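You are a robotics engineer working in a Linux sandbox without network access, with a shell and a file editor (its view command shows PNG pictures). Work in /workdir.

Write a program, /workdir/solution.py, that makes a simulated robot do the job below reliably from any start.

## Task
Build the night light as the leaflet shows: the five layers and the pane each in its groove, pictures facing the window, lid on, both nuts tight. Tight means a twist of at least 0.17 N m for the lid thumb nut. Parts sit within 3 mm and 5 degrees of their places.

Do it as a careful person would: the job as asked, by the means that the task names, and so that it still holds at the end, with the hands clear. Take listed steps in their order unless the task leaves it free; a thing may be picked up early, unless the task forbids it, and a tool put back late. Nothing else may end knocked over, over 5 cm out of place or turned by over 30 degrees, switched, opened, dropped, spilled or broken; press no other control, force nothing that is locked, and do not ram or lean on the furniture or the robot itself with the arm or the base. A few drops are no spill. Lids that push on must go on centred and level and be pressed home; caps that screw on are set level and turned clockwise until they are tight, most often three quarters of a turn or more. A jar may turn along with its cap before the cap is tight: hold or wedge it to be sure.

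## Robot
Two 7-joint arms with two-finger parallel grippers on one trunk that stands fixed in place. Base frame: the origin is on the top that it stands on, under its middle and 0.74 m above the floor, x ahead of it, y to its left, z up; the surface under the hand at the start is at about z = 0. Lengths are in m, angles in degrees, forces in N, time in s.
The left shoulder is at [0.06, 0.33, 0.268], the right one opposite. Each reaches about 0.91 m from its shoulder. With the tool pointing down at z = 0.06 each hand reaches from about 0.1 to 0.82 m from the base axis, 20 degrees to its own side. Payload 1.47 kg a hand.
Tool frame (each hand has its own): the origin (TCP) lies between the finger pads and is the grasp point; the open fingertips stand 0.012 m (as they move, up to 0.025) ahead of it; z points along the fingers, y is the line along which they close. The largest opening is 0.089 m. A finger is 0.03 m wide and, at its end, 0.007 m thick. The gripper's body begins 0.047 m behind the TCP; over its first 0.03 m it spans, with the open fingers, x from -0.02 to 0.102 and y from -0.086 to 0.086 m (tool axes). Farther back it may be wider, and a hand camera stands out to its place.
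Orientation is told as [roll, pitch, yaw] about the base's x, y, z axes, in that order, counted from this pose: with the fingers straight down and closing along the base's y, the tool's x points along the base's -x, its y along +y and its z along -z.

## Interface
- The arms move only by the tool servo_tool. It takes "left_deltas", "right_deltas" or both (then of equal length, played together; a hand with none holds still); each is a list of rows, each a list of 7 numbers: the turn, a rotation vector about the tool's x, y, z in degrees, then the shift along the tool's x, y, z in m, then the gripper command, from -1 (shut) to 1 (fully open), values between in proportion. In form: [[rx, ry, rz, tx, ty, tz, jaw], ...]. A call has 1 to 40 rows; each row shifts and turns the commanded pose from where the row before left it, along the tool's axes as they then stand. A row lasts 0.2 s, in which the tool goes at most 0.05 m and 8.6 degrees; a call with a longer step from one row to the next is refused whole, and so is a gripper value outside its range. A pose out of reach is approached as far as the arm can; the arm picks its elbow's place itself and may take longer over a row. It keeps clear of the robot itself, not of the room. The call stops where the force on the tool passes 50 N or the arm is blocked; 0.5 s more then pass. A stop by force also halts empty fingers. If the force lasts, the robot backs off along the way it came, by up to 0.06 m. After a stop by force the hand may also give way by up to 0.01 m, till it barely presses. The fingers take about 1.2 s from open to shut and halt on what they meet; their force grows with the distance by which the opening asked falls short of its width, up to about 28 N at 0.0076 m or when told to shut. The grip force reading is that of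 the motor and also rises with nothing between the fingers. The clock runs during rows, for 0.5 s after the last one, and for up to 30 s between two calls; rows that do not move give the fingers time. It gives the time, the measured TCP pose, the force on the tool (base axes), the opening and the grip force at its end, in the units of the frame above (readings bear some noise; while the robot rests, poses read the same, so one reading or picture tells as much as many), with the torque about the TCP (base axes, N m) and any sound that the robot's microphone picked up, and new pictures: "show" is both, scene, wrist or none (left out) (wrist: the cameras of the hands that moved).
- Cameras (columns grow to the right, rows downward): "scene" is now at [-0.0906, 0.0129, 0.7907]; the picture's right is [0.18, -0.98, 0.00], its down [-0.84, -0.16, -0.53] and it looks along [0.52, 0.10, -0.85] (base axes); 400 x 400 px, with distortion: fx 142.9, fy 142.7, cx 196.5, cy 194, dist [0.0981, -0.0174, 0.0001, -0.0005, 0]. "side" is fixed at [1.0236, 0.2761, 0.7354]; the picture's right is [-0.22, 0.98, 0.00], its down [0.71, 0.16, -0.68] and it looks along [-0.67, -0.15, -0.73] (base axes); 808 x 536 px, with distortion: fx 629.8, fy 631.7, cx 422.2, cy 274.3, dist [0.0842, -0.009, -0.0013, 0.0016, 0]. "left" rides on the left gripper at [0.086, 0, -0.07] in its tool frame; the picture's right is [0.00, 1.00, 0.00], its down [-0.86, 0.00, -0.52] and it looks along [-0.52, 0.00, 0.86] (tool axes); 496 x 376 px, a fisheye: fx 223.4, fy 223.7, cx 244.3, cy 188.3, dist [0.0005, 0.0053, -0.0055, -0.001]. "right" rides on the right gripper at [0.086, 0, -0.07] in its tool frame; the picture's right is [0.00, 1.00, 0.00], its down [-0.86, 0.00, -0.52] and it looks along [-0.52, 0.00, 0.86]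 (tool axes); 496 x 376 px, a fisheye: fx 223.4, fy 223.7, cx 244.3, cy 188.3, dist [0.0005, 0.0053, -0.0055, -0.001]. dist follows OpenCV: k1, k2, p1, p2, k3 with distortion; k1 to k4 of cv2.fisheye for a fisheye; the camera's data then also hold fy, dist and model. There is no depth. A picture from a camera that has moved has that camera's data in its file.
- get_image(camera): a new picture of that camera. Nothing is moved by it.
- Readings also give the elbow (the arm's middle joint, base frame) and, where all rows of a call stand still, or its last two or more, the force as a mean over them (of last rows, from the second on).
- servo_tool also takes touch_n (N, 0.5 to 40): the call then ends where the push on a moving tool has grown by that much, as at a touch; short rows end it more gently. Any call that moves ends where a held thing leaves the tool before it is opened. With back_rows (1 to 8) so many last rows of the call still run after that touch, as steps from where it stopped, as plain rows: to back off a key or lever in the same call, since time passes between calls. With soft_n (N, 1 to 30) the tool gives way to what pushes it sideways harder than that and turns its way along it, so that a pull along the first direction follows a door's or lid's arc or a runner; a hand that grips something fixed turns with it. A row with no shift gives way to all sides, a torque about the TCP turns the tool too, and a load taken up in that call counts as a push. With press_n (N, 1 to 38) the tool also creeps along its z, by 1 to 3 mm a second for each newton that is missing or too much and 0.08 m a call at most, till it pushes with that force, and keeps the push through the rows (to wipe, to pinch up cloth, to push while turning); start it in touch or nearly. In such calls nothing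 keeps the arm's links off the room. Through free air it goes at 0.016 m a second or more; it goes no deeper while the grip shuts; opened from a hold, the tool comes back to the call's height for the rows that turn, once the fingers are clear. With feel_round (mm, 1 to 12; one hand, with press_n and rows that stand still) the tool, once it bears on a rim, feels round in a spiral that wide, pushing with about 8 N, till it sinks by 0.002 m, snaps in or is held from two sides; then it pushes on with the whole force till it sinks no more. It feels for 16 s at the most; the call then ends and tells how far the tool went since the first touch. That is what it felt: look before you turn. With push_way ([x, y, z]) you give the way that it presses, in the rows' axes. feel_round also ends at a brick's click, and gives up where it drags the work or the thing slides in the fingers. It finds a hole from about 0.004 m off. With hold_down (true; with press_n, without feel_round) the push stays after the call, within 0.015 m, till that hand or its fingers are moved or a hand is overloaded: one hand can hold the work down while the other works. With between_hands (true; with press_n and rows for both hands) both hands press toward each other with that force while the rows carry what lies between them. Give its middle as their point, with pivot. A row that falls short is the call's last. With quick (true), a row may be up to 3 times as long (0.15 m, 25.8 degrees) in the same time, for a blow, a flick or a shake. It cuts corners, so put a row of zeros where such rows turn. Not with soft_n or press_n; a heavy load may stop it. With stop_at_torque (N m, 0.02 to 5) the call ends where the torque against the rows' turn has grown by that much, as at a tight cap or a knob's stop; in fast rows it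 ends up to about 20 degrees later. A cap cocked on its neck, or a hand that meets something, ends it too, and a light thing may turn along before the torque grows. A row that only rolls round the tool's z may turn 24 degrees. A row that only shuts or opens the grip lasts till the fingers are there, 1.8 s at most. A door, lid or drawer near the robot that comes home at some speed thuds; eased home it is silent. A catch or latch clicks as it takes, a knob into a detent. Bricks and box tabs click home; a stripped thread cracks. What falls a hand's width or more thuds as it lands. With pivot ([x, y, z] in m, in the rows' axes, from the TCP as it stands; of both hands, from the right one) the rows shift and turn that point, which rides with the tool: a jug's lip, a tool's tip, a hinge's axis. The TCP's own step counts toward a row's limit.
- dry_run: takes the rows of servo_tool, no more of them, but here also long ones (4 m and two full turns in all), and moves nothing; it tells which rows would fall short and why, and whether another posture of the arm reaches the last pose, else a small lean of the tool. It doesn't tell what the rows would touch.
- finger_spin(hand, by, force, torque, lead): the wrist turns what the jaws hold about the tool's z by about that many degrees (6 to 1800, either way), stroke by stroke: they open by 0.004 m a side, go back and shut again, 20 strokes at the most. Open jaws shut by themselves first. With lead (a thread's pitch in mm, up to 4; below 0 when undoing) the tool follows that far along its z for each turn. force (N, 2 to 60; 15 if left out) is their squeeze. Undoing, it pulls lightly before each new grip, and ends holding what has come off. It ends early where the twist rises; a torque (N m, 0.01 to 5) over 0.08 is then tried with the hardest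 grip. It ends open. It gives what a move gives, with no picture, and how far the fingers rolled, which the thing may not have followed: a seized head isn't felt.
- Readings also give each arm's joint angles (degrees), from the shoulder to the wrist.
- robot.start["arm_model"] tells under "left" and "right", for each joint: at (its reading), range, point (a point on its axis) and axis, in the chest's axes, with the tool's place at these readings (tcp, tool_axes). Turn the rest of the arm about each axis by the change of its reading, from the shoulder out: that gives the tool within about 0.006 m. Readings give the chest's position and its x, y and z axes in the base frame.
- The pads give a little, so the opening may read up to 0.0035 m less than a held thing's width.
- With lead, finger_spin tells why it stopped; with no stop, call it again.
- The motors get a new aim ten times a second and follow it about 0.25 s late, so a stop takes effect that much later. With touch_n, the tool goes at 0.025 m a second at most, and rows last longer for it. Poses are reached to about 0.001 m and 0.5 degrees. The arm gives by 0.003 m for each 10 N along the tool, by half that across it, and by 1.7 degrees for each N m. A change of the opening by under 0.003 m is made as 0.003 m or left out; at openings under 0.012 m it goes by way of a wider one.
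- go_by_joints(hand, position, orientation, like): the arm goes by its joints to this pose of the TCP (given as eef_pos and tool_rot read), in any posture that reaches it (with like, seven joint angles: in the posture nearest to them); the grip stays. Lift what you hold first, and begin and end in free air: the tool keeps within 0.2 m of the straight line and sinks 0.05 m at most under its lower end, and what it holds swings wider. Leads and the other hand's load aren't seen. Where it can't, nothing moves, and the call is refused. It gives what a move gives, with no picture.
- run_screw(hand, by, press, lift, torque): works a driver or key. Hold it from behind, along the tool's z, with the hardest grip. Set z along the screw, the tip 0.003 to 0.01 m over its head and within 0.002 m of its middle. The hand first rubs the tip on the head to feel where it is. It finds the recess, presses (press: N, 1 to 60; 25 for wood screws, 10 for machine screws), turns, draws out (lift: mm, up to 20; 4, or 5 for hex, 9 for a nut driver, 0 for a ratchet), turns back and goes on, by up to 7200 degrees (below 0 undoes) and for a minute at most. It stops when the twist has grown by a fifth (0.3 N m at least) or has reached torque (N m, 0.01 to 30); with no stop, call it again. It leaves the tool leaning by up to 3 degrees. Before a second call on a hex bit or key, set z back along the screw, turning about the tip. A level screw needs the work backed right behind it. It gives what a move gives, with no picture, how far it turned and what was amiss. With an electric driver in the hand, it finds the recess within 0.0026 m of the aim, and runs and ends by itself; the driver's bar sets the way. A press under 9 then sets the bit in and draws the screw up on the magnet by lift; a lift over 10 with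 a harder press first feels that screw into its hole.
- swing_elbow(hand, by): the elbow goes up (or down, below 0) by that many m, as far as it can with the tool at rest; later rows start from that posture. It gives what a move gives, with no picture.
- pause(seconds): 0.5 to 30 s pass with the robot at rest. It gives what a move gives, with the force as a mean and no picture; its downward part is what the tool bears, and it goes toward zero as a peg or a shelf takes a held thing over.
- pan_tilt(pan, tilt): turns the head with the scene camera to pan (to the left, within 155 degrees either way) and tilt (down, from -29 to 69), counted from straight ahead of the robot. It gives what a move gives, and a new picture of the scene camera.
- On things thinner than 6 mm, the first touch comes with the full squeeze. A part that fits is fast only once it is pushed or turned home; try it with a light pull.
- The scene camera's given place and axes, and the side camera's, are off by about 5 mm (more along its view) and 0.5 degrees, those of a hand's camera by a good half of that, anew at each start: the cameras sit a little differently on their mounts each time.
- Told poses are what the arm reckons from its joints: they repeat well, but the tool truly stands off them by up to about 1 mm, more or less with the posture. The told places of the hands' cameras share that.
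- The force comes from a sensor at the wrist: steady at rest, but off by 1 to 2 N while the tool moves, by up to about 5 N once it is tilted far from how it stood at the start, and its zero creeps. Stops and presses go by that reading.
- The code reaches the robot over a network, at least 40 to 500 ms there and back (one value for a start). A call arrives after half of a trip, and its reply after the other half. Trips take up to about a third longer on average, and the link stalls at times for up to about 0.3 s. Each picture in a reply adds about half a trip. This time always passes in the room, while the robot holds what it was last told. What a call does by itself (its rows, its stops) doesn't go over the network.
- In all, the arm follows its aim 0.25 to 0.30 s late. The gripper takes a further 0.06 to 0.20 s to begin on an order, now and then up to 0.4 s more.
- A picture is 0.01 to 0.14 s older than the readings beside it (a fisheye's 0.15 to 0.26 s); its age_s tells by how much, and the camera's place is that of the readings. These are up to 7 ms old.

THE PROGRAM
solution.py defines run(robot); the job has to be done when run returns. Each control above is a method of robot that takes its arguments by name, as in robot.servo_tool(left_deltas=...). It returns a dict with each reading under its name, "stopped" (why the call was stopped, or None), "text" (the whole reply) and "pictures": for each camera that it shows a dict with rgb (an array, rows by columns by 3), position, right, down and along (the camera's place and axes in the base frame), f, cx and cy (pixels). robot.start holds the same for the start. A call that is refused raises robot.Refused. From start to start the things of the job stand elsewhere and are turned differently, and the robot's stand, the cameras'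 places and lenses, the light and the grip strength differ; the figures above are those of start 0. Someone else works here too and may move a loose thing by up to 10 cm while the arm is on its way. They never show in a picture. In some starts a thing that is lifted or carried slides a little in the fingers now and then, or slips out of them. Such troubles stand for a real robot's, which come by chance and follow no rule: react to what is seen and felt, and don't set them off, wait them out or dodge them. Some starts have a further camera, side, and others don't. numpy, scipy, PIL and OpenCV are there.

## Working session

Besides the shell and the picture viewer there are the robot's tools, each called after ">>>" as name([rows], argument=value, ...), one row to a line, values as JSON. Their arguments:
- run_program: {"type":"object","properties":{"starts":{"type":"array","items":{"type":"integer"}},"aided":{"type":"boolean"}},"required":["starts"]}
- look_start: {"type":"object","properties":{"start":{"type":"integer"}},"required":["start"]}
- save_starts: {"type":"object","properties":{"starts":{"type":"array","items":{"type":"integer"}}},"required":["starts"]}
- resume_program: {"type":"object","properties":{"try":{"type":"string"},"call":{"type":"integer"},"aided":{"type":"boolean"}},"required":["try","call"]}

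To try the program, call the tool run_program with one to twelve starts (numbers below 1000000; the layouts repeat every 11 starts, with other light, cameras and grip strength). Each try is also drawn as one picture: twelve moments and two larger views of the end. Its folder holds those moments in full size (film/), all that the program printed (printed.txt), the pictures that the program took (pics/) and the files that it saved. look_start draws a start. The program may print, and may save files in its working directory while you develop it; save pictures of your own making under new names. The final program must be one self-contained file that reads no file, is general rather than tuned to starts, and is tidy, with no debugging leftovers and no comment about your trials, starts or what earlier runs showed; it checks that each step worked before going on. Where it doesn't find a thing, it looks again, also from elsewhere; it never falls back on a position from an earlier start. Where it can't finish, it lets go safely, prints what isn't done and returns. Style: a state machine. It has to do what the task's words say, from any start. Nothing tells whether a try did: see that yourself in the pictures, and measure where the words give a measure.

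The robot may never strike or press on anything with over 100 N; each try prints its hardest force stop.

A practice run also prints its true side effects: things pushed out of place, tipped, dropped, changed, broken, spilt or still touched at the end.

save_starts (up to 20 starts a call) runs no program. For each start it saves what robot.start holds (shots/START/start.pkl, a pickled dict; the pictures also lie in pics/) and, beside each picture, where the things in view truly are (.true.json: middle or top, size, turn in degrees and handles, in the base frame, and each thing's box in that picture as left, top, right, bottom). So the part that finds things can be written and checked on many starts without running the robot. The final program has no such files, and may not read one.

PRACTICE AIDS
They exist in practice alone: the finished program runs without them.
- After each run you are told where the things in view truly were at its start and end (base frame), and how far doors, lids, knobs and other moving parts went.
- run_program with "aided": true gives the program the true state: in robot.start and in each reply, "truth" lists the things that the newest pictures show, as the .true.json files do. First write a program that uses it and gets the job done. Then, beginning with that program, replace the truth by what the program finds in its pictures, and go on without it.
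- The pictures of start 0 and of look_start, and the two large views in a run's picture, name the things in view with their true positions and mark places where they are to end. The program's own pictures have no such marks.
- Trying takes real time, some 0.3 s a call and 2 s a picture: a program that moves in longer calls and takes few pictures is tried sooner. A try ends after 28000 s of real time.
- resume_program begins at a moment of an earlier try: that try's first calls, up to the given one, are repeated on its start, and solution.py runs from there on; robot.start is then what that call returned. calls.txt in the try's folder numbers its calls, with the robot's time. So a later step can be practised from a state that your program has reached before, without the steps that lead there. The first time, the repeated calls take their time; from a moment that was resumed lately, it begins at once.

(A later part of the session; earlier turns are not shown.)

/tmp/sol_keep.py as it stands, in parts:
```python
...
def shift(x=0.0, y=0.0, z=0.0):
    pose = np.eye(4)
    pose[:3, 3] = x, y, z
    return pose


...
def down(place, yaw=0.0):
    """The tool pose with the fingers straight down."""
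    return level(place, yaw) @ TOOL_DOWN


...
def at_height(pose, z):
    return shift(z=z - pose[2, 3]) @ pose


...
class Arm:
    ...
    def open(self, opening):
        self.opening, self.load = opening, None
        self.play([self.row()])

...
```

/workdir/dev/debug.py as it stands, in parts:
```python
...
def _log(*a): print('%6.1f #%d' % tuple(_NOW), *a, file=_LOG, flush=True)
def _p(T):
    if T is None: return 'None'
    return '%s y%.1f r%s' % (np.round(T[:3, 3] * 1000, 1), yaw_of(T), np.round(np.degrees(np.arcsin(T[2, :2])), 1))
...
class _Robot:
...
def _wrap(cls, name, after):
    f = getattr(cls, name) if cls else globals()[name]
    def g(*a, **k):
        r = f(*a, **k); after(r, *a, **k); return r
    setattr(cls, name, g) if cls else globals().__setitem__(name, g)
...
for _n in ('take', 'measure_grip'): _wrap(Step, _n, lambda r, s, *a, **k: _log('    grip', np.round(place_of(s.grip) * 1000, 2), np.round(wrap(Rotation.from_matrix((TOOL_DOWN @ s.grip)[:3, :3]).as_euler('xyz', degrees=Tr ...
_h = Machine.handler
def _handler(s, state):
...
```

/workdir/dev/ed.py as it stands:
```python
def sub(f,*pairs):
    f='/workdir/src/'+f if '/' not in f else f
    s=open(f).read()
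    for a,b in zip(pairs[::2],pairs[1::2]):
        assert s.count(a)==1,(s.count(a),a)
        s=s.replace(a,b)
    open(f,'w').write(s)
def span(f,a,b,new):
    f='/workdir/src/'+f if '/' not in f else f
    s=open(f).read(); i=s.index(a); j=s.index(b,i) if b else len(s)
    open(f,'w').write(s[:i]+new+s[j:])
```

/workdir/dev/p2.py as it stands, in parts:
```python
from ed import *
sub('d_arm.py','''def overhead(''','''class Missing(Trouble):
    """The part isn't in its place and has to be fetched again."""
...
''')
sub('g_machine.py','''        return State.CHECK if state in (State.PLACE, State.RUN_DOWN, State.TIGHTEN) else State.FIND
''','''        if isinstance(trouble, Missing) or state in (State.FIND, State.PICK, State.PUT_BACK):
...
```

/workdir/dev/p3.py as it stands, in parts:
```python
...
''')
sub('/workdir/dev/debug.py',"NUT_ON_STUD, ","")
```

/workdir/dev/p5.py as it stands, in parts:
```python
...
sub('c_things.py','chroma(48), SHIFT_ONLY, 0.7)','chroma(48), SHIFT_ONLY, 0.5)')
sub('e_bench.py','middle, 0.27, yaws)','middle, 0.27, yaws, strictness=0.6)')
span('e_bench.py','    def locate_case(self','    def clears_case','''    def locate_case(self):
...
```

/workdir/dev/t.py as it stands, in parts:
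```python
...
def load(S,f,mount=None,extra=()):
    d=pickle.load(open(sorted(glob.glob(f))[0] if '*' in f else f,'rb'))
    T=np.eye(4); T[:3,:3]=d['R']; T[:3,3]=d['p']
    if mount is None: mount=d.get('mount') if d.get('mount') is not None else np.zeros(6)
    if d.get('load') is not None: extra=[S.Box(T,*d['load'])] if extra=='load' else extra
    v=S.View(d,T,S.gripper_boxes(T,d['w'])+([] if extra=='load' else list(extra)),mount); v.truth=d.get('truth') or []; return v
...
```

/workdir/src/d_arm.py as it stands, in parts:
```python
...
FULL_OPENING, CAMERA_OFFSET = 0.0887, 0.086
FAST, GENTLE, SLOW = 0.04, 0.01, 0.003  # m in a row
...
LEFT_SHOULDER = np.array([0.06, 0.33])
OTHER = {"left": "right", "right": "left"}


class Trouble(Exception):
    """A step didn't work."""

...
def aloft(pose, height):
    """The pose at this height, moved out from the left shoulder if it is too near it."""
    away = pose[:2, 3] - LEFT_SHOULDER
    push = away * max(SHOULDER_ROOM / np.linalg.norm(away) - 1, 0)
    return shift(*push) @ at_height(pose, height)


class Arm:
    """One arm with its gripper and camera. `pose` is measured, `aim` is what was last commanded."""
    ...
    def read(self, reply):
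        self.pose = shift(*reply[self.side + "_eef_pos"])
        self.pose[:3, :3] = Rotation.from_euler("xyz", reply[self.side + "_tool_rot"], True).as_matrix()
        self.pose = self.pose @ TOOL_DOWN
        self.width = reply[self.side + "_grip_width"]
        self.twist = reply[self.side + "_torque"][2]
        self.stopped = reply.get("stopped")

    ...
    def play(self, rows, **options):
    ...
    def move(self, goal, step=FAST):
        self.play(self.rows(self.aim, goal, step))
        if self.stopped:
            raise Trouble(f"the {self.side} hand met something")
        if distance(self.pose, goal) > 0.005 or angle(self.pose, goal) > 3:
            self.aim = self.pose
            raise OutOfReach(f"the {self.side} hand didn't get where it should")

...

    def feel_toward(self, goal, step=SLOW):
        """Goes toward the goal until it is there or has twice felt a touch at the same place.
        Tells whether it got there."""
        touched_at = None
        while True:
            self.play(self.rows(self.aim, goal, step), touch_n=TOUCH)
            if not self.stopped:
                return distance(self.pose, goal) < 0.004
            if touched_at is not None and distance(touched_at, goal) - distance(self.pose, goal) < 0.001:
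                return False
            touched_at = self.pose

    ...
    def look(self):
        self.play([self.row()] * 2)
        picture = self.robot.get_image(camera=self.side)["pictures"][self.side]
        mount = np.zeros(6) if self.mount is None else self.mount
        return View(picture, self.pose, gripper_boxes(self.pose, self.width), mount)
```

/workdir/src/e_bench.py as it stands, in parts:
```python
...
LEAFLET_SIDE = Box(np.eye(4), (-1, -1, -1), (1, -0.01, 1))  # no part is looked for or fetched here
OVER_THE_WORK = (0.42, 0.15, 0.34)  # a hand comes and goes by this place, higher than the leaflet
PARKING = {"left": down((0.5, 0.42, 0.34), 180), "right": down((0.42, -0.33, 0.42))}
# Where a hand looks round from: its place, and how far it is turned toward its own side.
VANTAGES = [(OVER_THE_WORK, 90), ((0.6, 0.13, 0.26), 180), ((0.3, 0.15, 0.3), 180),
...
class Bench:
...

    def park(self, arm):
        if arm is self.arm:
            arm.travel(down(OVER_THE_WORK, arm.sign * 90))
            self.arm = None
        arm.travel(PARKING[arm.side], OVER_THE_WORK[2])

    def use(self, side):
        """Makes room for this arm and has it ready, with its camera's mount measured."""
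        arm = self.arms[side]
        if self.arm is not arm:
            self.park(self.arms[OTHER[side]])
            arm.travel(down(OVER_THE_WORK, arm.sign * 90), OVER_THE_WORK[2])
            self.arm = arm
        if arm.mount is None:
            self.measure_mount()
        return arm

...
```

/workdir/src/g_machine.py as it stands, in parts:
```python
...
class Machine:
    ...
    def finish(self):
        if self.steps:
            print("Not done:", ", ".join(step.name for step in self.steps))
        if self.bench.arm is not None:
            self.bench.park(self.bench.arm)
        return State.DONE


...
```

```bash
cd /workdir && for f in runs/02[567]_start*/log.txt; do if grep -q "slipped" $f; then echo "== $f"; grep -B5 -A4 "TROUBLE it slipped" $f | grep "stop\|TRUTH\|grip \|TROUBLE" | sed 's/F \[.*J7 [-0-9.]*//' | cut -c1-150; fi; done
```

```text
== runs/025_start1/log.txt
 647.3 #427       TRUTH nut (0.2, 0.14, 0.013) 0
 647.3 #427     grip [ 0.64  0.   13.31] [0. 0. 0.]
 648.7 #428     stop [0.2003, 0.1403, 0.0732] [0.0, -0.1, 0.1]  stopped in row 4 (right hand): the held thing left the tool; the commanded pose is now
 648.7 #428 TROUBLE it slipped out of the fingers -> FIND
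== runs/025_start4/log.txt
 324.1 #249       TRUTH nut (0.149, 0.205, 0.013) 0
 324.1 #249     grip [-0.28  0.   32.9 ] [0. 0. 0.]
 325.8 #250     stop [0.2048, 0.1025, 0.1055] [0.1, -0.1, 9.3]  stopped in row 7 (right hand): the held thing left the tool; the commanded pose is now
 325.8 #250       TRUTH lamp lid (0.205, 0.102, 0.03) -171.0 0
 325.8 #250 TROUBLE it slipped out of the fingers -> FIND
== runs/026_start33/log.txt
 436.8 #285       TRUTH lamp lid (0.183, 0.079, 0.03) 168.0 0
 436.8 #285     grip [ 0.37  0.   32.74] [0. 0. 0.]
 438.9 #286     stop [0.1843, 0.0774, 0.1093] [0.2, 0.0, -12.5]  stopped in row 7 (right hand): the held thing left the tool; the commanded pose is no
 438.9 #286       TRUTH lamp lid (0.183, 0.08, 0.03) 168.0 0
 438.9 #286 TROUBLE it slipped out of the fingers -> FIND
== runs/026_start35/log.txt
 147.4 #106       TRUTH layer rack (0.67, 0.115, 0.008) 180.0 0
 147.4 #106     grip [0.01 0.   6.5 ] [0. 0. 0.]
 148.8 #107     stop [0.6691, 0.2099, 0.1523] [0.1, 0.0, 179.6]  stopped in row 5 (left hand): the held thing left the tool; the commanded pose is now
 148.8 #107       TRUTH forest layer (0.671, 0.21, 0.054) 180.0 0
 148.8 #107 TROUBLE it slipped out of the fingers -> FIND
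== runs/027_start41/log.txt
 312.7 #247       TRUTH lamp lid (0.192, 0.084, 0.03) 168.0 0
 312.7 #247     grip [-0.82  0.   33.11] [0. 0. 0.]
 315.6 #248     stop [0.1909, 0.0856, 0.1662] [0.2, 0.1, -12.2]  stopped in row 13 (right hand): the held thing left the tool; the commanded pose is n
 315.6 #248       TRUTH lamp lid (0.192, 0.085, 0.03) 167.0 0
 315.6 #248 TROUBLE it slipped out of the fingers -> FIND
== runs/027_start47/log.txt
 248.8 #161       TRUTH meadow layer (0.669, 0.175, 0.054) -179.0 0
 248.8 #161     grip [-0.56  0.    6.8 ] [-0.  0.  0.]
 250.9 #162     stop [0.6692, 0.1765, 0.1775] [0.1, 0.1, -178.9]  stopped in row 8 (left hand): the held thing left the tool; the commanded pose is no
 250.9 #162       TRUTH meadow layer (0.67, 0.222, 0.018) -179.0 90
 250.9 #162 TROUBLE it slipped out of the fingers -> FIND
== runs/027_start49/log.txt
 580.2 #365     grip [ 0.24  0.   13.12] [0. 0. 0.]
 581.8 #366       TRUTH nut (0.236, 0.171, 0.053) 0
 584.0 #367     stop [0.2363, 0.1708, 0.1508] [0.1, -0.2, 0.0]  heard: thud | stopped in row 9 (right hand): the held thing left the tool; the command
 584.0 #367       TRUTH nut (0.183, 0.091, 0.018) 87
 584.0 #367 TROUBLE it slipped out of the fingers -> FIND
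 585.6 #368       TRUTH nut (0.183, 0.09, 0.018) 90
== runs/027_start51/log.txt
 109.2 #86     grip [-0.16  0.    7.2 ] [0. 0. 0.]
 111.0 #87     stop [0.6704, 0.0206, 0.1618] [-0.2, 0.3, -179.6]  stopped in row 6 (left hand): the held thing left the tool; the commanded pose is no
 111.0 #87       TRUTH mountain layer (0.668, 0.02, 0.054) 180.0 0
 111.0 #87 TROUBLE it slipped out of the fingers -> FIND
 196.8 #151     grip [0.08 0.   6.6 ] [-0.  0.  0.]
 198.4 #152     stop [0.6702, 0.0587, 0.1626] [0.3, 0.1, -179.8]  stopped in row 6 (left hand): the held thing left the tool; the commanded pose is no
 198.4 #152       TRUTH cottage layer (0.672, 0.055, 0.054) -180.0 4
 198.4 #152 TROUBLE it slipped out of the fingers -> FIND
 209.3 #163       TRUTH cottage layer (0.672, 0.058, 0.054) -180.0 0
 209.3 #163     grip [0.34 0.   6.3 ] [-0.  0.  0.]
 210.7 #164     stop [0.6722, 0.0588, 0.1536] [0.0, 0.2, -179.8]  stopped in row 5 (left hand): the held thing left the tool; the commanded pose is no
 210.7 #164 TROUBLE it slipped out of the fingers -> FIND
 212.1 #165       TRUTH cottage layer (0.672, 0.058, 0.054) -180.0 1
```

View /workdir/runs/027_start44/film.png

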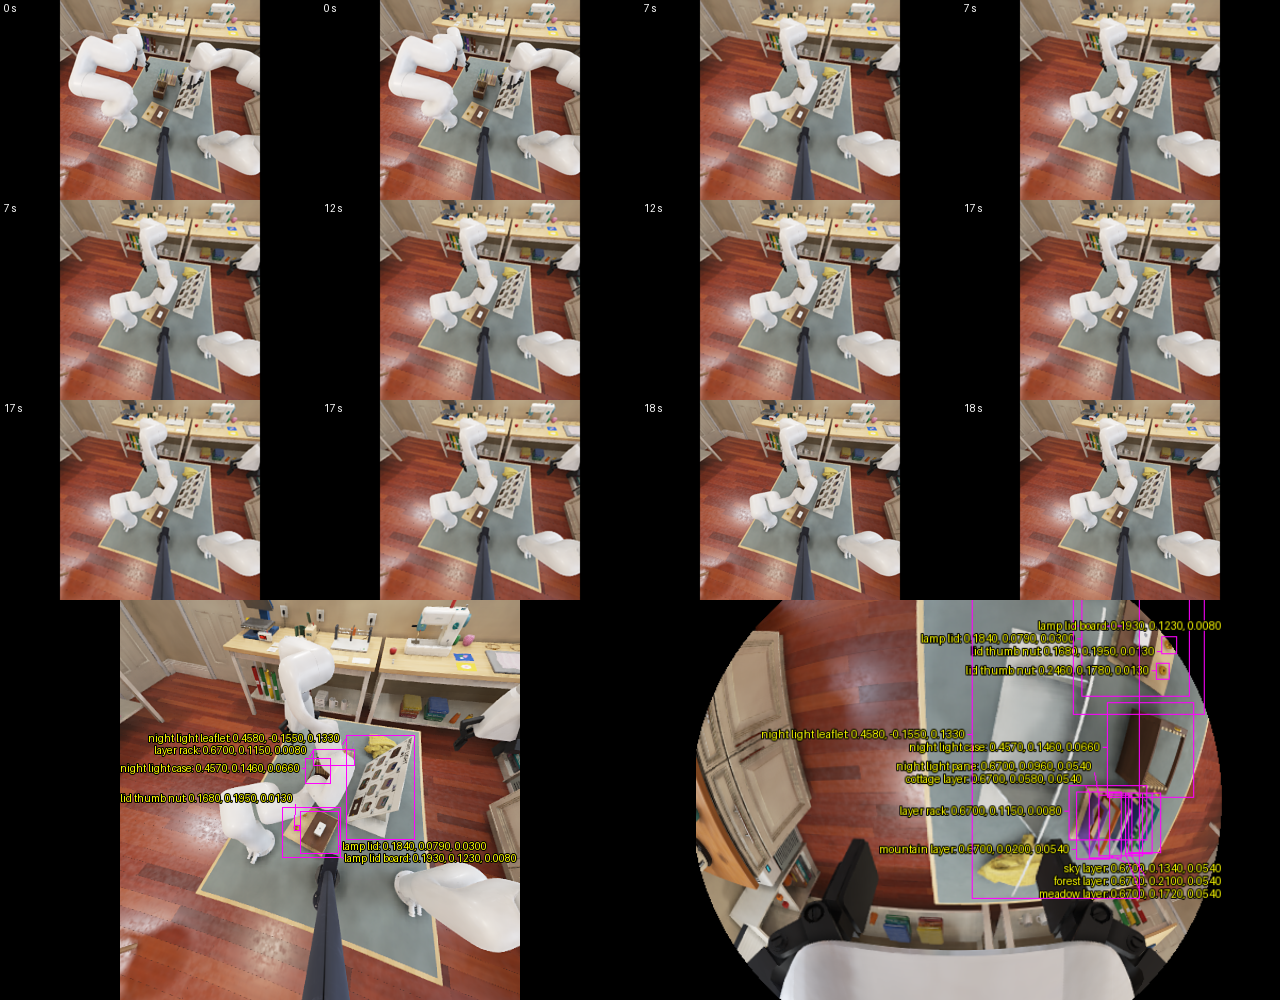

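>>> save_starts(starts=[44,100,101,102,103,104,105,106,107,108,109,110,111,112,113,114,115,116,117,118])

```text
shots/44: start.pkl, pics/000_scene.true.json, pics/000_right.true.json, pics/000_left.true.json, pics/000_side.true.json
shots/100: start.pkl, pics/000_scene.true.json, pics/000_right.true.json, pics/000_left.true.json, pics/000_side.true.json
shots/101: start.pkl, pics/000_scene.true.json, pics/000_right.true.json, pics/000_left.true.json, pics/000_side.true.json
shots/102: start.pkl, pics/000_scene.true.json, pics/000_right.true.json, pics/000_left.true.json, pics/000_side.true.json
shots/103: start.pkl, pics/000_scene.true.json, pics/000_right.true.json, pics/000_left.true.json, pics/000_side.true.json
shots/104: start.pkl, pics/000_scene.true.json, pics/000_right.true.json, pics/000_left.true.json, pics/000_side.true.json
shots/105: start.pkl, pics/000_scene.true.json, pics/000_right.true.json, pics/000_left.true.json, pics/000_side.true.json
start 106: the simulator could not run this start; take another
shots/107: start.pkl, pics/000_scene.true.json, pics/000_right.true.json, pics/000_left.true.json, pics/000_side.true.json
shots/108: start.pkl, pics/000_scene.true.json, pics/000_right.true.json, pics/000_left.true.json, pics/000_side.true.json
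shots/109: start.pkl, pics/000_scene.true.json, pics/000_right.true.json, pics/000_left.true.json, pics/000_side.true.json
shots/110: start.pkl, pics/000_scene.true.json, pics/000_right.true.json, pics/000_left.true.json, pics/000_side.true.json
shots/111: start.pkl, pics/000_scene.true.json, pics/000_right.true.json, pics/000_left.true.json, pics/000_side.true.json
shots/112: start.pkl, pics/000_scene.true.json, pics/000_right.true.json, pics/000_left.true.json, pics/000_side.true.json
start 113: the simulator could not run this start; take another
shots/114: start.pkl, pics/000_scene.true.json, pics/000_right.true.json, pics/000_left.true.json, pics/000_side.true.json
shots/115: start.pkl, pics/000_scene.true.json, pics/000_right.true.json, pics/000_left.true.json, pics/000_side.true.json
shots/116: start.pkl, pics/000_scene.true.json, pics/000_right.true.json, pics/000_left.true.json, pics/000_side.true.json
shots/117: start.pkl, pics/000_scene.true.json, pics/000_right.true.json, pics/000_left.true.json, pics/000_side.true.json
shots/118: start.pkl, pics/000_scene.true.json, pics/000_right.true.json, pics/000_left.true.json, pics/000_side.true.json
```

```bash
cd /workdir && cat > dev/s1.py <<'E'
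import pickle,glob,numpy as np
np.set_printoptions(precision=2,suppress=True,linewidth=200)
for f in sorted(glob.glob('shots/*/start.pkl'),key=lambda f:int(f.split('/')[1])):
    d=pickle.load(open(f,'rb'))
    print('%3s'%f.split('/')[1],*[str(np.round(np.array(d[h+'_eef_pos'])*100).astype(int))+str(np.round(d[h+'_joint angles']).astype(int)) for h in ('left','right')], 'rot' if np.abs(d['left_tool_rot']+d['right_tool_rot']).max()>1 else '')
m=d['arm_model']['left']; print({k:(v if k!='joints' else [j['range'] for j in v]) for k,v in m.items()})
E
python dev/s1.py
```

```text
  0 [34 19 37][  57  -34  -21  122  -12   90 -141] [51 -8 38][  -2   11   36   80   -6   91 -146] 
  1 [39 25 32][  42  -30  -21  126  -10   81 -156] [39 -7 34][  37  -12    2  111    0   81 -142] 
  2 [32 23 39][  67  -45  -26  122  -18   99 -135] [ 37 -12  38][  46  -18  -10  110   -3   88 -143] 
  3 [38 26 30][  47  -34  -27  132  -15   80 -153] [38 -9 36][  42  -15   -4  111   -1   84 -142] 
  4 [32 23 38][  65  -44  -25  124  -17   97 -136] [46 -8 37][   9   -2   22   95    0   87 -148] 
  5 [38 27 35][  68  -41  -37  122  -24   92 -143] [51 -8 28][   7    7   24  101   -3   73 -148] 
  6 [36 29 32][  47  -41  -28  132  -18   86 -153] [32 -4 37][  43  -16    5  111    1   86 -133] 
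  7 [33 21 35][  60  -39  -24  127  -15   90 -139] [38 -8 34][  44  -14   -6  114   -1   80 -141] 
  8 [33 21 38][  68  -40  -27  121  -17   96 -135] [46 -5 35][  25    2   10   95    0   83 -145] 
  9 [36 29 31][  35  -36  -20  133  -12   82 -159] [38 -8 30][  45  -14   -6  120   -2   74 -141] 
 10 [38 26 32][  60  -38  -34  128  -20   84 -147] [38 -7 29][  39  -13   -1  119    0   73 -142] 
 11 [40 23 29][  64  -33  -38  130  -20   78 -145] [38 -8 33][  44  -13   -5  114   -1   80 -141] 
 12 [36 29 35][  49  -39  -28  127  -17   89 -152] [39 -3 32][  44   -6   -2  110    0   77 -138] 
 13 [37 28 30][  52  -39  -31  133  -19   82 -151] [39 -5 31][  36   -9    4  114    1   76 -140] 
 14 [46 30 31][  78  -36  -57  119  -30   84 -149] [39 -5 31][  43   -9   -2  112    0   76 -139] 
 15 [36 29 38][  48  -39  -26  122  -16   94 -154] [ 45 -10  37][  50   -5  -19   99   -2   85 -148] 
 16 [37 28 34][  80  -52  -42  124  -32   98 -134] [ 38 -11  39][  56  -18  -17  109   -5   89 -140] 
 17 [36 29 35][  50  -39  -28  126  -17   90 -152] [39 -4 34][  37   -8    4  108    1   80 -139] 
 19 [38 27 36][  47  -34  -25  122  -14   89 -154] [32 -4 37][  41  -17    6  110    2   87 -134] 
 44 [46 33 29][-60 -26  51 122  20  76 163] [38 -8 29][  44  -14   -5  121   -1   73 -141] 
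100 [39 25 30][  60  -36  -36  131  -20   80 -146] [39 -4 33][  37   -8    4  108    0   80 -139] 
101 [32 22 39][  48  -37  -16  122  -10   94 -145] [32 -4 37][  45  -17    3  111    1   86 -132] 
102 [35 30 38][  33  -36  -17  121  -10   93 -162] [38 -8 32][  42  -14   -3  116   -1   77 -141] 
103 [32 23 38][  61  -44  -24  125  -16   96 -138] [38 -9 37][  22  -14   13  108    3   86 -146] 
104 [39 25 31][  54  -34  -31  129  -17   81 -150] [46 -8 28][  27   -2    5  111    0   71 -148] 
105 [38 26 31][  53  -35  -31  129  -17   82 -150] [38 -8 33][  44  -14   -6  114   -1   79 -141] 
107 [38 27 36][  47  -34  -25  123  -14   89 -154] [39 -4 28][  37   -8    4  117    1   71 -139] 
108 [37 28 36][  68  -46  -37  123  -26   96 -142] [ 38 -10  31][  48  -16  -10  120   -3   76 -141] 
109 [32 23 39][  64  -43  -25  122  -17   98 -137] [ 38 -10  30][  48  -18  -10  122   -3   75 -142] 
110 [33 22 37][  59  -39  -22  124  -14   94 -140] [39 -5 33][  37   -9    3  109    1   80 -140] 
111 [39 25 35][  61  -35  -34  123  -19   88 -147] [38 -9 34][  46  -15   -8  113   -2   82 -141] 
112 [37 28 34][  53  -40  -30  127  -19   89 -150] [ 37 -12  32][  55  -21  -18  122   -6   78 -140] 
114 [40 23 28][  64  -32  -39  130  -20   76 -145] [38 -8 36][  56  -13  -15  108   -3   85 -139] 
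115 [38 26 29][  32  -30  -16  133   -8   76 -159] [ 38 -11  30][  47  -18  -10  122   -3   75 -142] 
116 [40 24 28][  68  -36  -42  132  -24   78 -142] [38 -9 31][  46  -15   -8  119   -2   76 -141] 
117 [36 29 31][  60  -46  -36  132  -24   88 -146] [38 -9 31][  48  -16  -10  121   -3   75 -141] 
118 [52 40 30][  92  -45  -74  105  -42   90 -155] [39 -4 29][  37   -8    4  116    1   73 -139] 
{'at': [92.46, -44.64, -73.51, 105.0, -42.35, 90.48, -155.32], 'range': [[-175.0, 175.0], [-116.0, 118.0], [-175.0, 175.0], [-3.0, 181.0], [-175.0, 175.0], [-95.0, 178.0], [-175.0, 175.0]], 'point': [[0.06, 0.33, 0.0], [0.06, 0.33, 0.0], [0.0688, 0.5357, 0.2085], [0.1187, 0.5229, 0.219], [0.4514, 0.428, 0.2792], [0.4514, 0.428, 0.2792], [0.5205, 0.3963, 0.1822]], 'axis': [[0.0, 0.0, -1.0], [0.9991, -0.0429, 0.0], [-0.0302, -0.7021, -0.7115], [0.3129, 0.6694, -0.6738], [-0.9091, 0.4164, -0.0085], [0.4165, 0.9092, -0.0001], [0.0, 0.0002, 1.0]], 'slides': [False, False, False, False, False, False, False], 'tcp': [0.5205, 0.3963, 0.0324], 'tool_axes': [[-1.0, -0.0011, 0.0], [-0.0011, 1.0, -0.0002], [0.0, -0.0002, -1.0]]}
```

```bash
cd /workdir/dev && rm -rf src_027 && cp -r ../src src_027 && cat > p6.py <<'E'
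from ed import *
sub('d_arm.py','''OTHER = {"left": "right", "right": "left"}
''','''OTHER = {"left": "right", "right": "left"}
# Where each hand waits, well above the leaflet: its place, its yaw and the arm's usual joint angles.
PARKING = {"left": ((0.5, 0.42, 0.42), 180, (20, -10, -30, 100, -5, 90, 0)),
           "right": ((0.42, -0.33, 0.42), -90, (-20, -20, 20, 100, 5, 95, -90))}
''','''    def feel_toward(''','''    def park(self):
        """Goes up and aside. Going by the joints brings the arm back to its usual posture."""
        place, yaw, joints = PARKING[self.side]
        self.play(self.rows(self.aim, aloft(self.aim, place[2]), FAST))
        try:
            self.read(self.robot.go_by_joints(hand=self.side, position=list(place), orientation=[0, 0, yaw],
                                              like=list(joints)))
            self.aim = self.pose
        except self.robot.Refused:
            self.move(down(place, yaw))

    def feel_toward(''')
span('e_bench.py','    def park(self','        if arm.mount is None:','''    def use(self, side):
        """Makes room for this arm and has it ready, with its camera's mount measured."""
        arm = self.arms[side]
        if self.arm is not arm:
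            self.arms[OTHER[side]].park()
            arm.park()
            self.arm = arm
            arm.move(down(OVER_THE_WORK, arm.sign * 90))
''')
sub('e_bench.py','PARKING = {"left": down((0.5, 0.42, 0.34), 180), "right": down((0.42, -0.33, 0.42))}\n','',
'# a hand comes and goes by this place, higher than the leaflet','# a hand comes in by this place, higher than the leaflet')
sub('g_machine.py','self.bench.park(self.bench.arm)','self.bench.arm.park()')
sub('/workdir/dev/debug.py',"_h = Machine.handler","_wrap(Arm, 'park', lambda r, arm: _log('  parked', _p(arm.pose), arm.robot.reply[arm.side + '_joint angles'], arm.robot.reply[arm.side + '_elbow']))\n_h = Machine.handler")
E
python p6.py; cat > e19.py <<'E'

def run(robot):
    # simulated drops: every plate is let go once during its lift, until one doesn't fall back into its slot
    r = _Robot(robot); m = Machine(r); rng = np.random.default_rng(int(abs(robot.start['left_joint angles'][0] * 1000 + robot.start['right_joint angles'][0] * 10)))
    first = int(rng.integers(0, 6)); done = set(); move = Arm.move
    class Stop(Exception): pass
    def dropping(arm, goal, step=FAST):
        s = m.steps[0]; k = 9 - len(m.steps)
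        if k > 5: raise Stop
        if arm.load is None or k < first or k in done or arm.height > 0.125: return move(arm, goal, step)
        done.add(k); h = rng.uniform(0.02, 0.09); n = int(h / 0.01)
        rows = arm.rows(arm.aim, shift(z=h + 0.03) @ arm.aim, GENTLE)
        for row in rows[n - 1:]: row[6] = 2 * 0.007 / FULL_OPENING - 1
        arm.load = None; arm.opening = 0.007; arm.play(rows); arm.play([arm.row()] * 8); move(arm, at_height(arm.aim, 0.25)); arm.look()
        t = [t for t in r.reply['truth'] if t['name'].endswith(s.name)]
        t = t and (t[0]['centre'], t[0]['yaw'], t[0]['tilt'])
        print('DROP', s.name, '%.0f' % (h * 1000), t, 'call', _NOW[1])
        if not t or t[2] > 6: raise Stop
        raise Trouble('dropped')
    Arm.move = dropping
    try: m.run()
    except Stop: pass
E
cd ..; ./mk.sh dev/debug.py dev/e19.py
```

```text
(no output)
```

>>> run_program(starts=[44,118,100,101,102,103,104,105,107,108], aided=true)

```text
start 44: the program ran to its end; ended at 587 s after 455 calls; force stops 0; side effects: none; picture: runs/029_start44/film.png
truly, at the start (base frame, m): night light case middle [0.457, 0.146, 0.066], turned 177.0 degrees; sky layer middle [0.67, 0.134, 0.054], turned -180.0 degrees; mountain layer middle [0.67, 0.02, 0.054], turned -180.0 degrees; forest layer middle [0.67, 0.21, 0.054], turned -180.0 degrees; cottage layer middle [0.67, 0.058, 0.054], turned -180.0 degrees; meadow layer middle [0.67, 0.172, 0.054], turned -180.0 degrees; night light pane middle [0.67, 0.096, 0.054], turned -180.0 degrees; lamp lid middle [0.184, 0.079, 0.03], turned 168.0 degrees; lid thumb nut middle [0.246, 0.178, 0.013], turned 78.0 degrees; lid thumb nut middle [0.168, 0.195, 0.013], turned 78.0 degrees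; night light leaflet middle [0.458, -0.155, 0.133], turned 172.0 degrees; lamp lid board middle [0.193, 0.123, 0.008], turned 168.0 degrees; layer rack middle [0.67, 0.115, 0.008], turned -180.0 degrees
truly, at the end (base frame, m): night light case middle [0.457, 0.146, 0.066], turned 177.0 degrees; sky layer middle [0.456, 0.108, 0.062], turned 177.0 degrees; mountain layer middle [0.456, 0.123, 0.062], turned 177.0 degrees; forest layer middle [0.457, 0.139, 0.062], turned 177.0 degrees; cottage layer middle [0.457, 0.154, 0.062], turned 177.0 degrees; meadow layer middle [0.457, 0.169, 0.062], turned 177.0 degrees; night light pane middle [0.668, 0.043, 0.018], turned -180.0 degrees; lamp lid middle [0.184, 0.079, 0.03], turned 168.0 degrees; lid thumb nut middle [0.246, 0.178, 0.013], turned 78.0 degrees; lid thumb nut middle [0.168, 0.195, 0.013], turned 78.0 degrees; night light leaflet middle [0.459, -0.155, 0.133], turned 172.0 degrees
DROP pane 86 ([0.671, 0.097, 0.059], 180.0, 5) call 194
pane, PICK: dropped
pane, AIM: it doesn't sit in the hand as it should
pane, AIM: it doesn't sit in the hand as it should
pane, FIND: the left hand finds no pane within its reach
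pane, FIND: the right hand didn't get where it should
pane, FIND: the left hand didn't get where it should
pane, PICK: the fingers met something on their way down
pane, PICK: the fingers met something on their way down
pane, PICK: the fingers met something on their way down
Not done: pane, lid, first nut, second nut

start 118: the program ran to its end; ended at 128 s after 87 calls; force stops 0; side effects: none; picture: runs/029_start118/film.png
truly, at the start (base frame, m): night light case middle [0.446, 0.155, 0.066], turned -167.0 degrees; sky layer middle [0.652, 0.13, 0.054], turned -176.0 degrees; mountain layer middle [0.661, 0.017, 0.054], turned -176.0 degrees; forest layer middle [0.646, 0.206, 0.054], turned -176.0 degrees; cottage layer middle [0.658, 0.055, 0.054], turned -176.0 degrees; meadow layer middle [0.649, 0.168, 0.054], turned -176.0 degrees; night light pane middle [0.655, 0.093, 0.054], turned -176.0 degrees; lamp lid middle [0.192, 0.085, 0.03], turned 168.0 degrees; lid thumb nut middle [0.255, 0.184, 0.013], turned 78.0 degrees; lid thumb nut middle [0.177, 0.201, 0.013], turned 78.0 degrees; night light leaflet middle [0.381, -0.151, 0.133], turned -179.0 degrees; lamp lid board middle [0.202, 0.129, 0.008], turned 168.0 degrees; layer rack middle [0.653, 0.112, 0.008], turned -176.0 degrees
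truly, at the end (base frame, m): night light case middle [0.446, 0.155, 0.066], turned -167.0 degrees; sky layer middle [0.455, 0.118, 0.062], turned -167.0 degrees; mountain layer middle [0.665, -0.051, 0.01], turned -177.0 degrees; forest layer middle [0.646, 0.206, 0.054], turned -176.0 degrees; cottage layer middle [0.658, 0.055, 0.054], turned -176.0 degrees; meadow layer middle [0.649, 0.168, 0.054], turned -176.0 degrees; night light pane middle [0.655, 0.093, 0.054], turned -176.0 degrees; lamp lid middle [0.192, 0.085, 0.03], turned 168.0 degrees; lid thumb nut middle [0.255, 0.184, 0.013], turned 78.0 degrees; lid thumb nut middle [0.177, 0.201, 0.013], turned 78.0 degrees; layer rack middle [0.653, 0.112, 0.008], turned -176.0 degrees; yellow t-shirt middle [0.846, -0.152, 0.023], its own corners (two of the hem, then the upper outer ends) [[0.935, -0.133, 0.002], [0.865, -0.074, 0.015], [0.791, -0.065, 0.011], [0.881, -0.254, 0.001]], the middle of its top edge [0.739, -0.12, 0.014], 24% lying open; night light leaflet middle [0.381, -0.151, 0.133], turned -179.0 degrees
DROP mountain layer 64 ([0.665, -0.051, 0.01], -177.0, 99) call 87

start 100: the program ran to its end; ended at 377 s after 272 calls; force stops 0; side effects: none; picture: runs/029_start100/film.png
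truly, at the start (base frame, m): night light case middle [0.439, 0.173, 0.066], turned -179.0 degrees; sky layer middle [0.665, 0.138, 0.054], turned -179.0 degrees; mountain layer middle [0.667, 0.024, 0.054], turned -179.0 degrees; forest layer middle [0.664, 0.214, 0.054], turned -179.0 degrees; cottage layer middle [0.666, 0.062, 0.054], turned -179.0 degrees; meadow layer middle [0.664, 0.176, 0.054], turned -179.0 degrees; night light pane middle [0.666, 0.1, 0.054], turned -179.0 degrees; lamp lid middle [0.222, 0.099, 0.03], turned -179.0 degrees; lid thumb nut middle [0.261, 0.209, 0.013], turned 91.0 degrees; lid thumb nut middle [0.181, 0.208, 0.013], turned 91.0 degrees; night light leaflet middle [0.32, -0.144, 0.133], turned 171.0 degrees; lamp lid board middle [0.221, 0.144, 0.008], turned -179.0 degrees; layer rack middle [0.665, 0.119, 0.008], turned -179.0 degrees
truly, at the end (base frame, m): night light case middle [0.44, 0.173, 0.066], turned -179.0 degrees; sky layer middle [0.44, 0.136, 0.062], turned -179.0 degrees; mountain layer middle [0.44, 0.151, 0.062], turned -179.0 degrees; forest layer middle [0.439, 0.165, 0.062], turned -179.0 degrees; cottage layer middle [0.44, 0.181, 0.062], turned -180.0 degrees; meadow layer middle [0.44, 0.196, 0.062], turned -180.0 degrees; night light pane middle [0.438, 0.21, 0.062], turned -179.0 degrees; lamp lid middle [0.222, 0.099, 0.03], turned -179.0 degrees; lid thumb nut middle [0.261, 0.209, 0.013], turned 91.0 degrees; lid thumb nut middle [0.181, 0.208, 0.013], turned 91.0 degrees; night light leaflet middle [0.32, -0.144, 0.133], turned 171.0 degrees
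forest layer, PICK: it slipped out of the fingers
DROP meadow layer 20 ([0.665, 0.174, 0.054], -179.0, 2) call 187
meadow layer, PICK: dropped
DROP pane 28 ([0.667, 0.1, 0.054], -179.0, 0) call 231
pane, PICK: dropped

start 101: the program ran to its end; ended at 375 s after 252 calls; force stops 0; side effects: none; picture: runs/029_start101/film.png
truly, at the start (base frame, m): night light case middle [0.456, 0.124, 0.066], turned 165.0 degrees; sky layer middle [0.67, 0.134, 0.054], turned 180.0 degrees; mountain layer middle [0.67, 0.02, 0.054], turned -180.0 degrees; forest layer middle [0.67, 0.21, 0.054], turned 180.0 degrees; cottage layer middle [0.67, 0.058, 0.054], turned 180.0 degrees; meadow layer middle [0.67, 0.172, 0.054], turned 180.0 degrees; night light pane middle [0.67, 0.096, 0.054], turned 180.0 degrees; lamp lid middle [0.166, 0.101, 0.03], turned 169.0 degrees; lid thumb nut middle [0.226, 0.201, 0.013], turned 79.0 degrees; lid thumb nut middle [0.148, 0.217, 0.013], turned 79.0 degrees; night light leaflet middle [0.355, -0.159, 0.133], turned 167.0 degrees; lamp lid board middle [0.175, 0.145, 0.008], turned 169.0 degrees
truly, at the end (base frame, m): night light case middle [0.457, 0.124, 0.066], turned 164.0 degrees; sky layer middle [0.448, 0.088, 0.062], turned 164.0 degrees; mountain layer middle [0.451, 0.102, 0.062], turned 165.0 degrees; forest layer middle [0.455, 0.116, 0.062], turned 164.0 degrees; cottage layer middle [0.459, 0.131, 0.062], turned 164.0 degrees; meadow layer middle [0.462, 0.146, 0.062], turned 164.0 degrees; night light pane middle [0.467, 0.16, 0.062], turned 165.0 degrees; lamp lid middle [0.166, 0.101, 0.03], turned 169.0 degrees; lid thumb nut middle [0.226, 0.201, 0.013], turned 79.0 degrees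; lid thumb nut middle [0.148, 0.217, 0.013], turned 79.0 degrees; night light leaflet middle [0.355, -0.159, 0.133], turned 167.0 degrees
DROP meadow layer 21 ([0.67, 0.175, 0.054], 180.0, 4) call 177
meadow layer, PICK: dropped
DROP pane 26 ([0.67, 0.096, 0.054], 180.0, 0) call 217
pane, PICK: dropped

start 102: the program ran to its end; ended at 162 s after 112 calls; force stops 0; side effects: none; picture: runs/029_start102/film.png
truly, at the start (base frame, m): night light case middle [0.462, 0.128, 0.066], turned -162.0 degrees; sky layer middle [0.67, 0.138, 0.054], turned -179.0 degrees; mountain layer middle [0.672, 0.024, 0.054], turned -179.0 degrees; forest layer middle [0.668, 0.214, 0.054], turned -179.0 degrees; cottage layer middle [0.671, 0.062, 0.054], turned -179.0 degrees; meadow layer middle [0.669, 0.176, 0.054], turned -179.0 degrees; night light pane middle [0.671, 0.1, 0.054], turned -179.0 degrees; lamp lid middle [0.24, 0.124, 0.03], turned -174.0 degrees; lid thumb nut middle [0.268, 0.238, 0.013], turned 96.0 degrees; lid thumb nut middle [0.189, 0.229, 0.013], turned 96.0 degrees; night light leaflet middle [0.422, -0.156, 0.133], turned -175.0 degrees; lamp lid board middle [0.235, 0.169, 0.008], turned -174.0 degrees
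truly, at the end (base frame, m): night light case middle [0.462, 0.128, 0.066], turned -162.0 degrees; sky layer middle [0.475, 0.093, 0.062], turned -162.0 degrees; mountain layer middle [0.47, 0.108, 0.062], turned -162.0 degrees; forest layer middle [0.669, 0.197, 0.06], turned -179.0 degrees; cottage layer middle [0.671, 0.062, 0.054], turned -179.0 degrees; meadow layer middle [0.669, 0.173, 0.054], turned -179.0 degrees; night light pane middle [0.671, 0.1, 0.054], turned -179.0 degrees; lamp lid middle [0.24, 0.124, 0.03], turned -174.0 degrees; lid thumb nut middle [0.268, 0.238, 0.013], turned 96.0 degrees; lid thumb nut middle [0.189, 0.229, 0.013], turned 96.0 degrees; layer rack middle [0.67, 0.119, 0.008], turned -179.0 degrees; night light leaflet middle [0.422, -0.156, 0.133], turned -175.0 degrees
DROP forest layer 29 ([0.669, 0.197, 0.06], -179.0, 30) call 112

start 103: the program ran to its end; ended at 283 s after 175 calls; force stops 0; side effects: none; picture: runs/029_start103/film.png
truly, at the start (base frame, m): night light case middle [0.453, 0.132, 0.066], turned 150.0 degrees; sky layer middle [0.67, 0.134, 0.054], turned -180.0 degrees; mountain layer middle [0.67, 0.02, 0.054], turned -180.0 degrees; forest layer middle [0.67, 0.21, 0.054], turned -180.0 degrees; cottage layer middle [0.67, 0.058, 0.054], turned -180.0 degrees; meadow layer middle [0.67, 0.172, 0.054], turned -180.0 degrees; night light pane middle [0.67, 0.096, 0.054], turned -180.0 degrees; lamp lid middle [0.206, 0.102, 0.03], turned -171.0 degrees; lid thumb nut middle [0.228, 0.217, 0.013], turned 99.0 degrees; lid thumb nut middle [0.149, 0.204, 0.013], turned 99.0 degrees; night light leaflet middle [0.423, -0.164, 0.133], turned -179.0 degrees; lamp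 lid board middle [0.199, 0.147, 0.008], turned -171.0 degrees
truly, at the end (base frame, m): night light case middle [0.453, 0.132, 0.066], turned 150.0 degrees; sky layer middle [0.435, 0.099, 0.062], turned 150.0 degrees; mountain layer middle [0.442, 0.112, 0.062], turned 150.0 degrees; forest layer middle [0.449, 0.125, 0.062], turned 150.0 degrees; cottage layer middle [0.457, 0.139, 0.062], turned 150.0 degrees; meadow layer middle [0.675, 0.162, 0.018], turned 179.0 degrees; night light pane middle [0.67, 0.097, 0.054], turned -180.0 degrees; lamp lid middle [0.206, 0.102, 0.03], turned -171.0 degrees; lid thumb nut middle [0.228, 0.217, 0.013], turned 99.0 degrees; lid thumb nut middle [0.149, 0.204, 0.013], turned 99.0 degrees; layer rack middle [0.67, 0.115, 0.008], turned -180.0 degrees; night light leaflet middle [0.423, -0.164, 0.133], turned -179.0 degrees; yellow t-shirt middle [0.846, -0.152, 0.023], its own corners (two of the hem, then the upper outer ends) [[0.935, -0.133, 0.002], [0.865, -0.074, 0.015], [0.791, -0.065, 0.011], [0.881, -0.254, 0.001]], the middle of its top edge [0.739, -0.12, 0.014], 24% lying open
DROP meadow layer 64 ([0.675, 0.162, 0.018], 179.0, 90) call 175

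start 104: the program ran to its end; ended at 269 s after 199 calls; force stops 0; side effects: none; picture: runs/029_start104/film.png
truly, at the start (base frame, m): night light case middle [0.449, 0.146, 0.066], turned -167.0 degrees; sky layer middle [0.67, 0.134, 0.054], turned -180.0 degrees; mountain layer middle [0.67, 0.02, 0.054], turned -180.0 degrees; forest layer middle [0.67, 0.21, 0.054], turned -180.0 degrees; cottage layer middle [0.67, 0.058, 0.054], turned -180.0 degrees; meadow layer middle [0.67, 0.172, 0.054], turned -180.0 degrees; night light pane middle [0.67, 0.096, 0.054], turned -180.0 degrees; lamp lid middle [0.18, 0.068, 0.03], turned 171.0 degrees; lid thumb nut middle [0.236, 0.17, 0.013], turned 81.0 degrees; lid thumb nut middle [0.157, 0.182, 0.013], turned 81.0 degrees; night light leaflet middle [0.495, -0.162, 0.133], turned 171.0 degrees; lamp lid board middle [0.187, 0.112, 0.008], turned 171.0 degrees; layer rack middle [0.67, 0.115, 0.008], turned -180.0 degrees
truly, at the end (base frame, m): night light case middle [0.449, 0.146, 0.066], turned -167.0 degrees; sky layer middle [0.458, 0.11, 0.062], turned -167.0 degrees; mountain layer middle [0.454, 0.124, 0.062], turned -167.0 degrees; forest layer middle [0.451, 0.139, 0.062], turned -167.0 degrees; cottage layer middle [0.448, 0.154, 0.062], turned -167.0 degrees; meadow layer middle [0.444, 0.168, 0.062], turned -167.0 degrees; night light pane middle [0.657, 0.14, 0.018], turned 179.0 degrees; lamp lid middle [0.18, 0.068, 0.03], turned 171.0 degrees; lid thumb nut middle [0.236, 0.17, 0.013], turned 81.0 degrees; lid thumb nut middle [0.157, 0.182, 0.013], turned 81.0 degrees; layer rack middle [0.67, 0.115, 0.008], turned 180.0 degrees; night light leaflet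 middle [0.495, -0.162, 0.133], turned 171.0 degrees; yellow t-shirt middle [0.846, -0.152, 0.023], its own corners (two of the hem, then the upper outer ends) [[0.935, -0.133, 0.002], [0.865, -0.074, 0.015], [0.791, -0.065, 0.011], [0.881, -0.254, 0.001]], the middle of its top edge [0.739, -0.12, 0.014], 24% lying open
DROP pane 85 ([0.657, 0.14, 0.018], 179.0, 90) call 199

start 105: the program ran to its end; ended at 379 s after 298 calls; force stops 0; side effects: none; picture: runs/029_start105/film.png
truly, at the start (base frame, m): night light case middle [0.457, 0.167, 0.066], turned 176.0 degrees; sky layer middle [0.67, 0.134, 0.054], turned 180.0 degrees; mountain layer middle [0.67, 0.02, 0.054], turned -180.0 degrees; forest layer middle [0.67, 0.21, 0.054], turned 180.0 degrees; cottage layer middle [0.67, 0.058, 0.054], turned 180.0 degrees; meadow layer middle [0.67, 0.172, 0.054], turned 180.0 degrees; night light pane middle [0.67, 0.096, 0.054], turned 180.0 degrees; lamp lid middle [0.229, 0.093, 0.03], turned -165.0 degrees; lid thumb nut middle [0.24, 0.209, 0.013], turned 105.0 degrees; lid thumb nut middle [0.162, 0.189, 0.013], turned 105.0 degrees; night light leaflet middle [0.404, -0.161, 0.133], turned 180.0 degrees; lamp lid board middle [0.218, 0.136, 0.008], turned -165.0 degrees; layer rack middle [0.67, 0.115, 0.008], turned 180.0 degrees
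truly, at the end (base frame, m): night light case middle [0.457, 0.167, 0.066], turned 176.0 degrees; sky layer middle [0.453, 0.13, 0.062], turned 176.0 degrees; mountain layer middle [0.455, 0.144, 0.062], turned 176.0 degrees; forest layer middle [0.457, 0.159, 0.062], turned 176.0 degrees; cottage layer middle [0.458, 0.174, 0.062], turned 175.0 degrees; meadow layer middle [0.459, 0.19, 0.062], turned 176.0 degrees; night light pane middle [0.46, 0.204, 0.062], turned 176.0 degrees; lamp lid middle [0.229, 0.093, 0.03], turned -165.0 degrees; lid thumb nut middle [0.24, 0.209, 0.013], turned 105.0 degrees; lid thumb nut middle [0.162, 0.189, 0.013], turned 105.0 degrees; night light leaflet middle [0.404, -0.161, 0.133], turned 180.0 degrees
DROP sky layer 22 ([0.669, 0.134, 0.054], -180.0, 0) call 61
sky layer, PICK: dropped
DROP mountain layer 89 ([0.67, 0.023, 0.054], 180.0, 4) call 103
mountain layer, PICK: dropped
DROP forest layer 52 ([0.672, 0.213, 0.054], 180.0, 4) call 143
forest layer, PICK: dropped
DROP cottage layer 73 ([0.668, 0.061, 0.054], 180.0, 4) call 184
cottage layer, PICK: dropped
DROP meadow layer 76 ([0.67, 0.169, 0.054], 180.0, 2) call 226
meadow layer, PICK: dropped
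DROP pane 56 ([0.671, 0.088, 0.054], 180.0, 4) call 266
pane, PICK: dropped

start 107: the program ran to its end; ended at 368 s after 242 calls; force stops 0; side effects: none; picture: runs/029_start107/film.png
truly, at the start (base frame, m): night light case middle [0.446, 0.155, 0.066], turned -167.0 degrees; sky layer middle [0.652, 0.13, 0.054], turned -176.0 degrees; mountain layer middle [0.661, 0.017, 0.054], turned -176.0 degrees; forest layer middle [0.646, 0.206, 0.054], turned -176.0 degrees; cottage layer middle [0.658, 0.055, 0.054], turned -176.0 degrees; meadow layer middle [0.649, 0.168, 0.054], turned -176.0 degrees; night light pane middle [0.655, 0.093, 0.054], turned -176.0 degrees; lamp lid middle [0.192, 0.085, 0.03], turned 168.0 degrees; lid thumb nut middle [0.255, 0.184, 0.013], turned 78.0 degrees; lid thumb nut middle [0.177, 0.201, 0.013], turned 78.0 degrees; night light leaflet middle [0.381, -0.151, 0.133], turned -179.0 degrees; lamp lid board middle [0.202, 0.129, 0.008], turned 168.0 degrees; layer rack middle [0.653, 0.112, 0.008], turned -176.0 degrees
truly, at the end (base frame, m): night light case middle [0.446, 0.155, 0.066], turned -167.0 degrees; sky layer middle [0.455, 0.119, 0.062], turned -167.0 degrees; mountain layer middle [0.452, 0.134, 0.062], turned -167.0 degrees; forest layer middle [0.447, 0.148, 0.062], turned -167.0 degrees; cottage layer middle [0.444, 0.163, 0.062], turned -167.0 degrees; meadow layer middle [0.442, 0.177, 0.062], turned -167.0 degrees; night light pane middle [0.648, 0.146, 0.018], turned -176.0 degrees; lamp lid middle [0.192, 0.085, 0.03], turned 168.0 degrees; lid thumb nut middle [0.255, 0.184, 0.013], turned 78.0 degrees; lid thumb nut middle [0.177, 0.201, 0.013], turned 78.0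 degrees; layer rack middle [0.653, 0.112, 0.008], turned -176.0 degrees; yellow t-shirt middle [0.846, -0.152, 0.023], its own corners (two of the hem, then the upper outer ends) [[0.935, -0.133, 0.002], [0.865, -0.074, 0.015], [0.791, -0.065, 0.011], [0.881, -0.254, 0.001]], the middle of its top edge [0.739, -0.12, 0.014], 24% lying open; night light leaflet middle [0.381, -0.151, 0.133], turned -179.0 degrees
sky layer, AIM: it doesn't sit in the hand as it should
mountain layer, PICK: it slipped out of the fingers
DROP meadow layer 23 ([0.65, 0.166, 0.054], -176.0, 4) call 199
meadow layer, PICK: dropped
DROP pane 40 ([0.648, 0.146, 0.018], -176.0, 90) call 242

start 108: the program ran to its end; ended at 309 s after 243 calls; force stops 0; side effects: none; picture: runs/029_start108/film.png
truly, at the start (base frame, m): night light case middle [0.451, 0.111, 0.066], turned 155.0 degrees; sky layer middle [0.67, 0.134, 0.054], turned -180.0 degrees; mountain layer middle [0.67, 0.02, 0.054], turned -180.0 degrees; forest layer middle [0.67, 0.21, 0.054], turned -180.0 degrees; cottage layer middle [0.67, 0.058, 0.054], turned -180.0 degrees; meadow layer middle [0.67, 0.172, 0.054], turned -180.0 degrees; night light pane middle [0.67, 0.096, 0.054], turned -180.0 degrees; lamp lid middle [0.183, 0.108, 0.03], turned 173.0 degrees; lid thumb nut middle [0.237, 0.212, 0.013], turned 83.0 degrees; lid thumb nut middle [0.158, 0.222, 0.013], turned 83.0 degrees; night light leaflet middle [0.307, -0.126, 0.133], turned 178.0 degrees; lamp lid board middle [0.189, 0.152, 0.008], turned 173.0 degrees
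truly, at the end (base frame, m): night light case middle [0.451, 0.111, 0.066], turned 155.0 degrees; sky layer middle [0.436, 0.078, 0.062], turned 155.0 degrees; mountain layer middle [0.442, 0.09, 0.062], turned 155.0 degrees; forest layer middle [0.448, 0.105, 0.062], turned 155.0 degrees; cottage layer middle [0.454, 0.118, 0.062], turned 155.0 degrees; meadow layer middle [0.671, 0.134, 0.045], turned 180.0 degrees; night light pane middle [0.67, 0.093, 0.054], turned 180.0 degrees; lamp lid middle [0.183, 0.108, 0.03], turned 173.0 degrees; lid thumb nut middle [0.237, 0.212, 0.013], turned 83.0 degrees; lid thumb nut middle [0.158, 0.222, 0.013], turned 83.0 degrees; layer rack middle [0.67, 0.115, 0.008], turned 180.0 degrees; night light leaflet middle [0.307, -0.126, 0.133], turned 178.0 degrees; yellow t-shirt middle [0.846, -0.152, 0.023], its own corners (two of the hem, then the upper outer ends) [[0.935, -0.133, 0.002], [0.865, -0.074, 0.015], [0.791, -0.065, 0.011], [0.881, -0.254, 0.001]], the middle of its top edge [0.739, -0.12, 0.014], 24% lying open
DROP sky layer 89 ([0.67, 0.131, 0.054], 180.0, 4) call 62
sky layer, PICK: dropped
DROP mountain layer 52 ([0.671, 0.017, 0.054], 180.0, 4) call 107
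mountain layer, PICK: dropped
mountain layer, PICK: it slipped out of the fingers
DROP forest layer 61 ([0.671, 0.213, 0.054], 180.0, 4) call 162
forest layer, PICK: dropped
DROP cottage layer 88 ([0.672, 0.058, 0.054], 180.0, 1) call 202
cottage layer, PICK: dropped
DROP meadow layer 56 ([0.671, 0.134, 0.045], 180.0, 53) call 243
```

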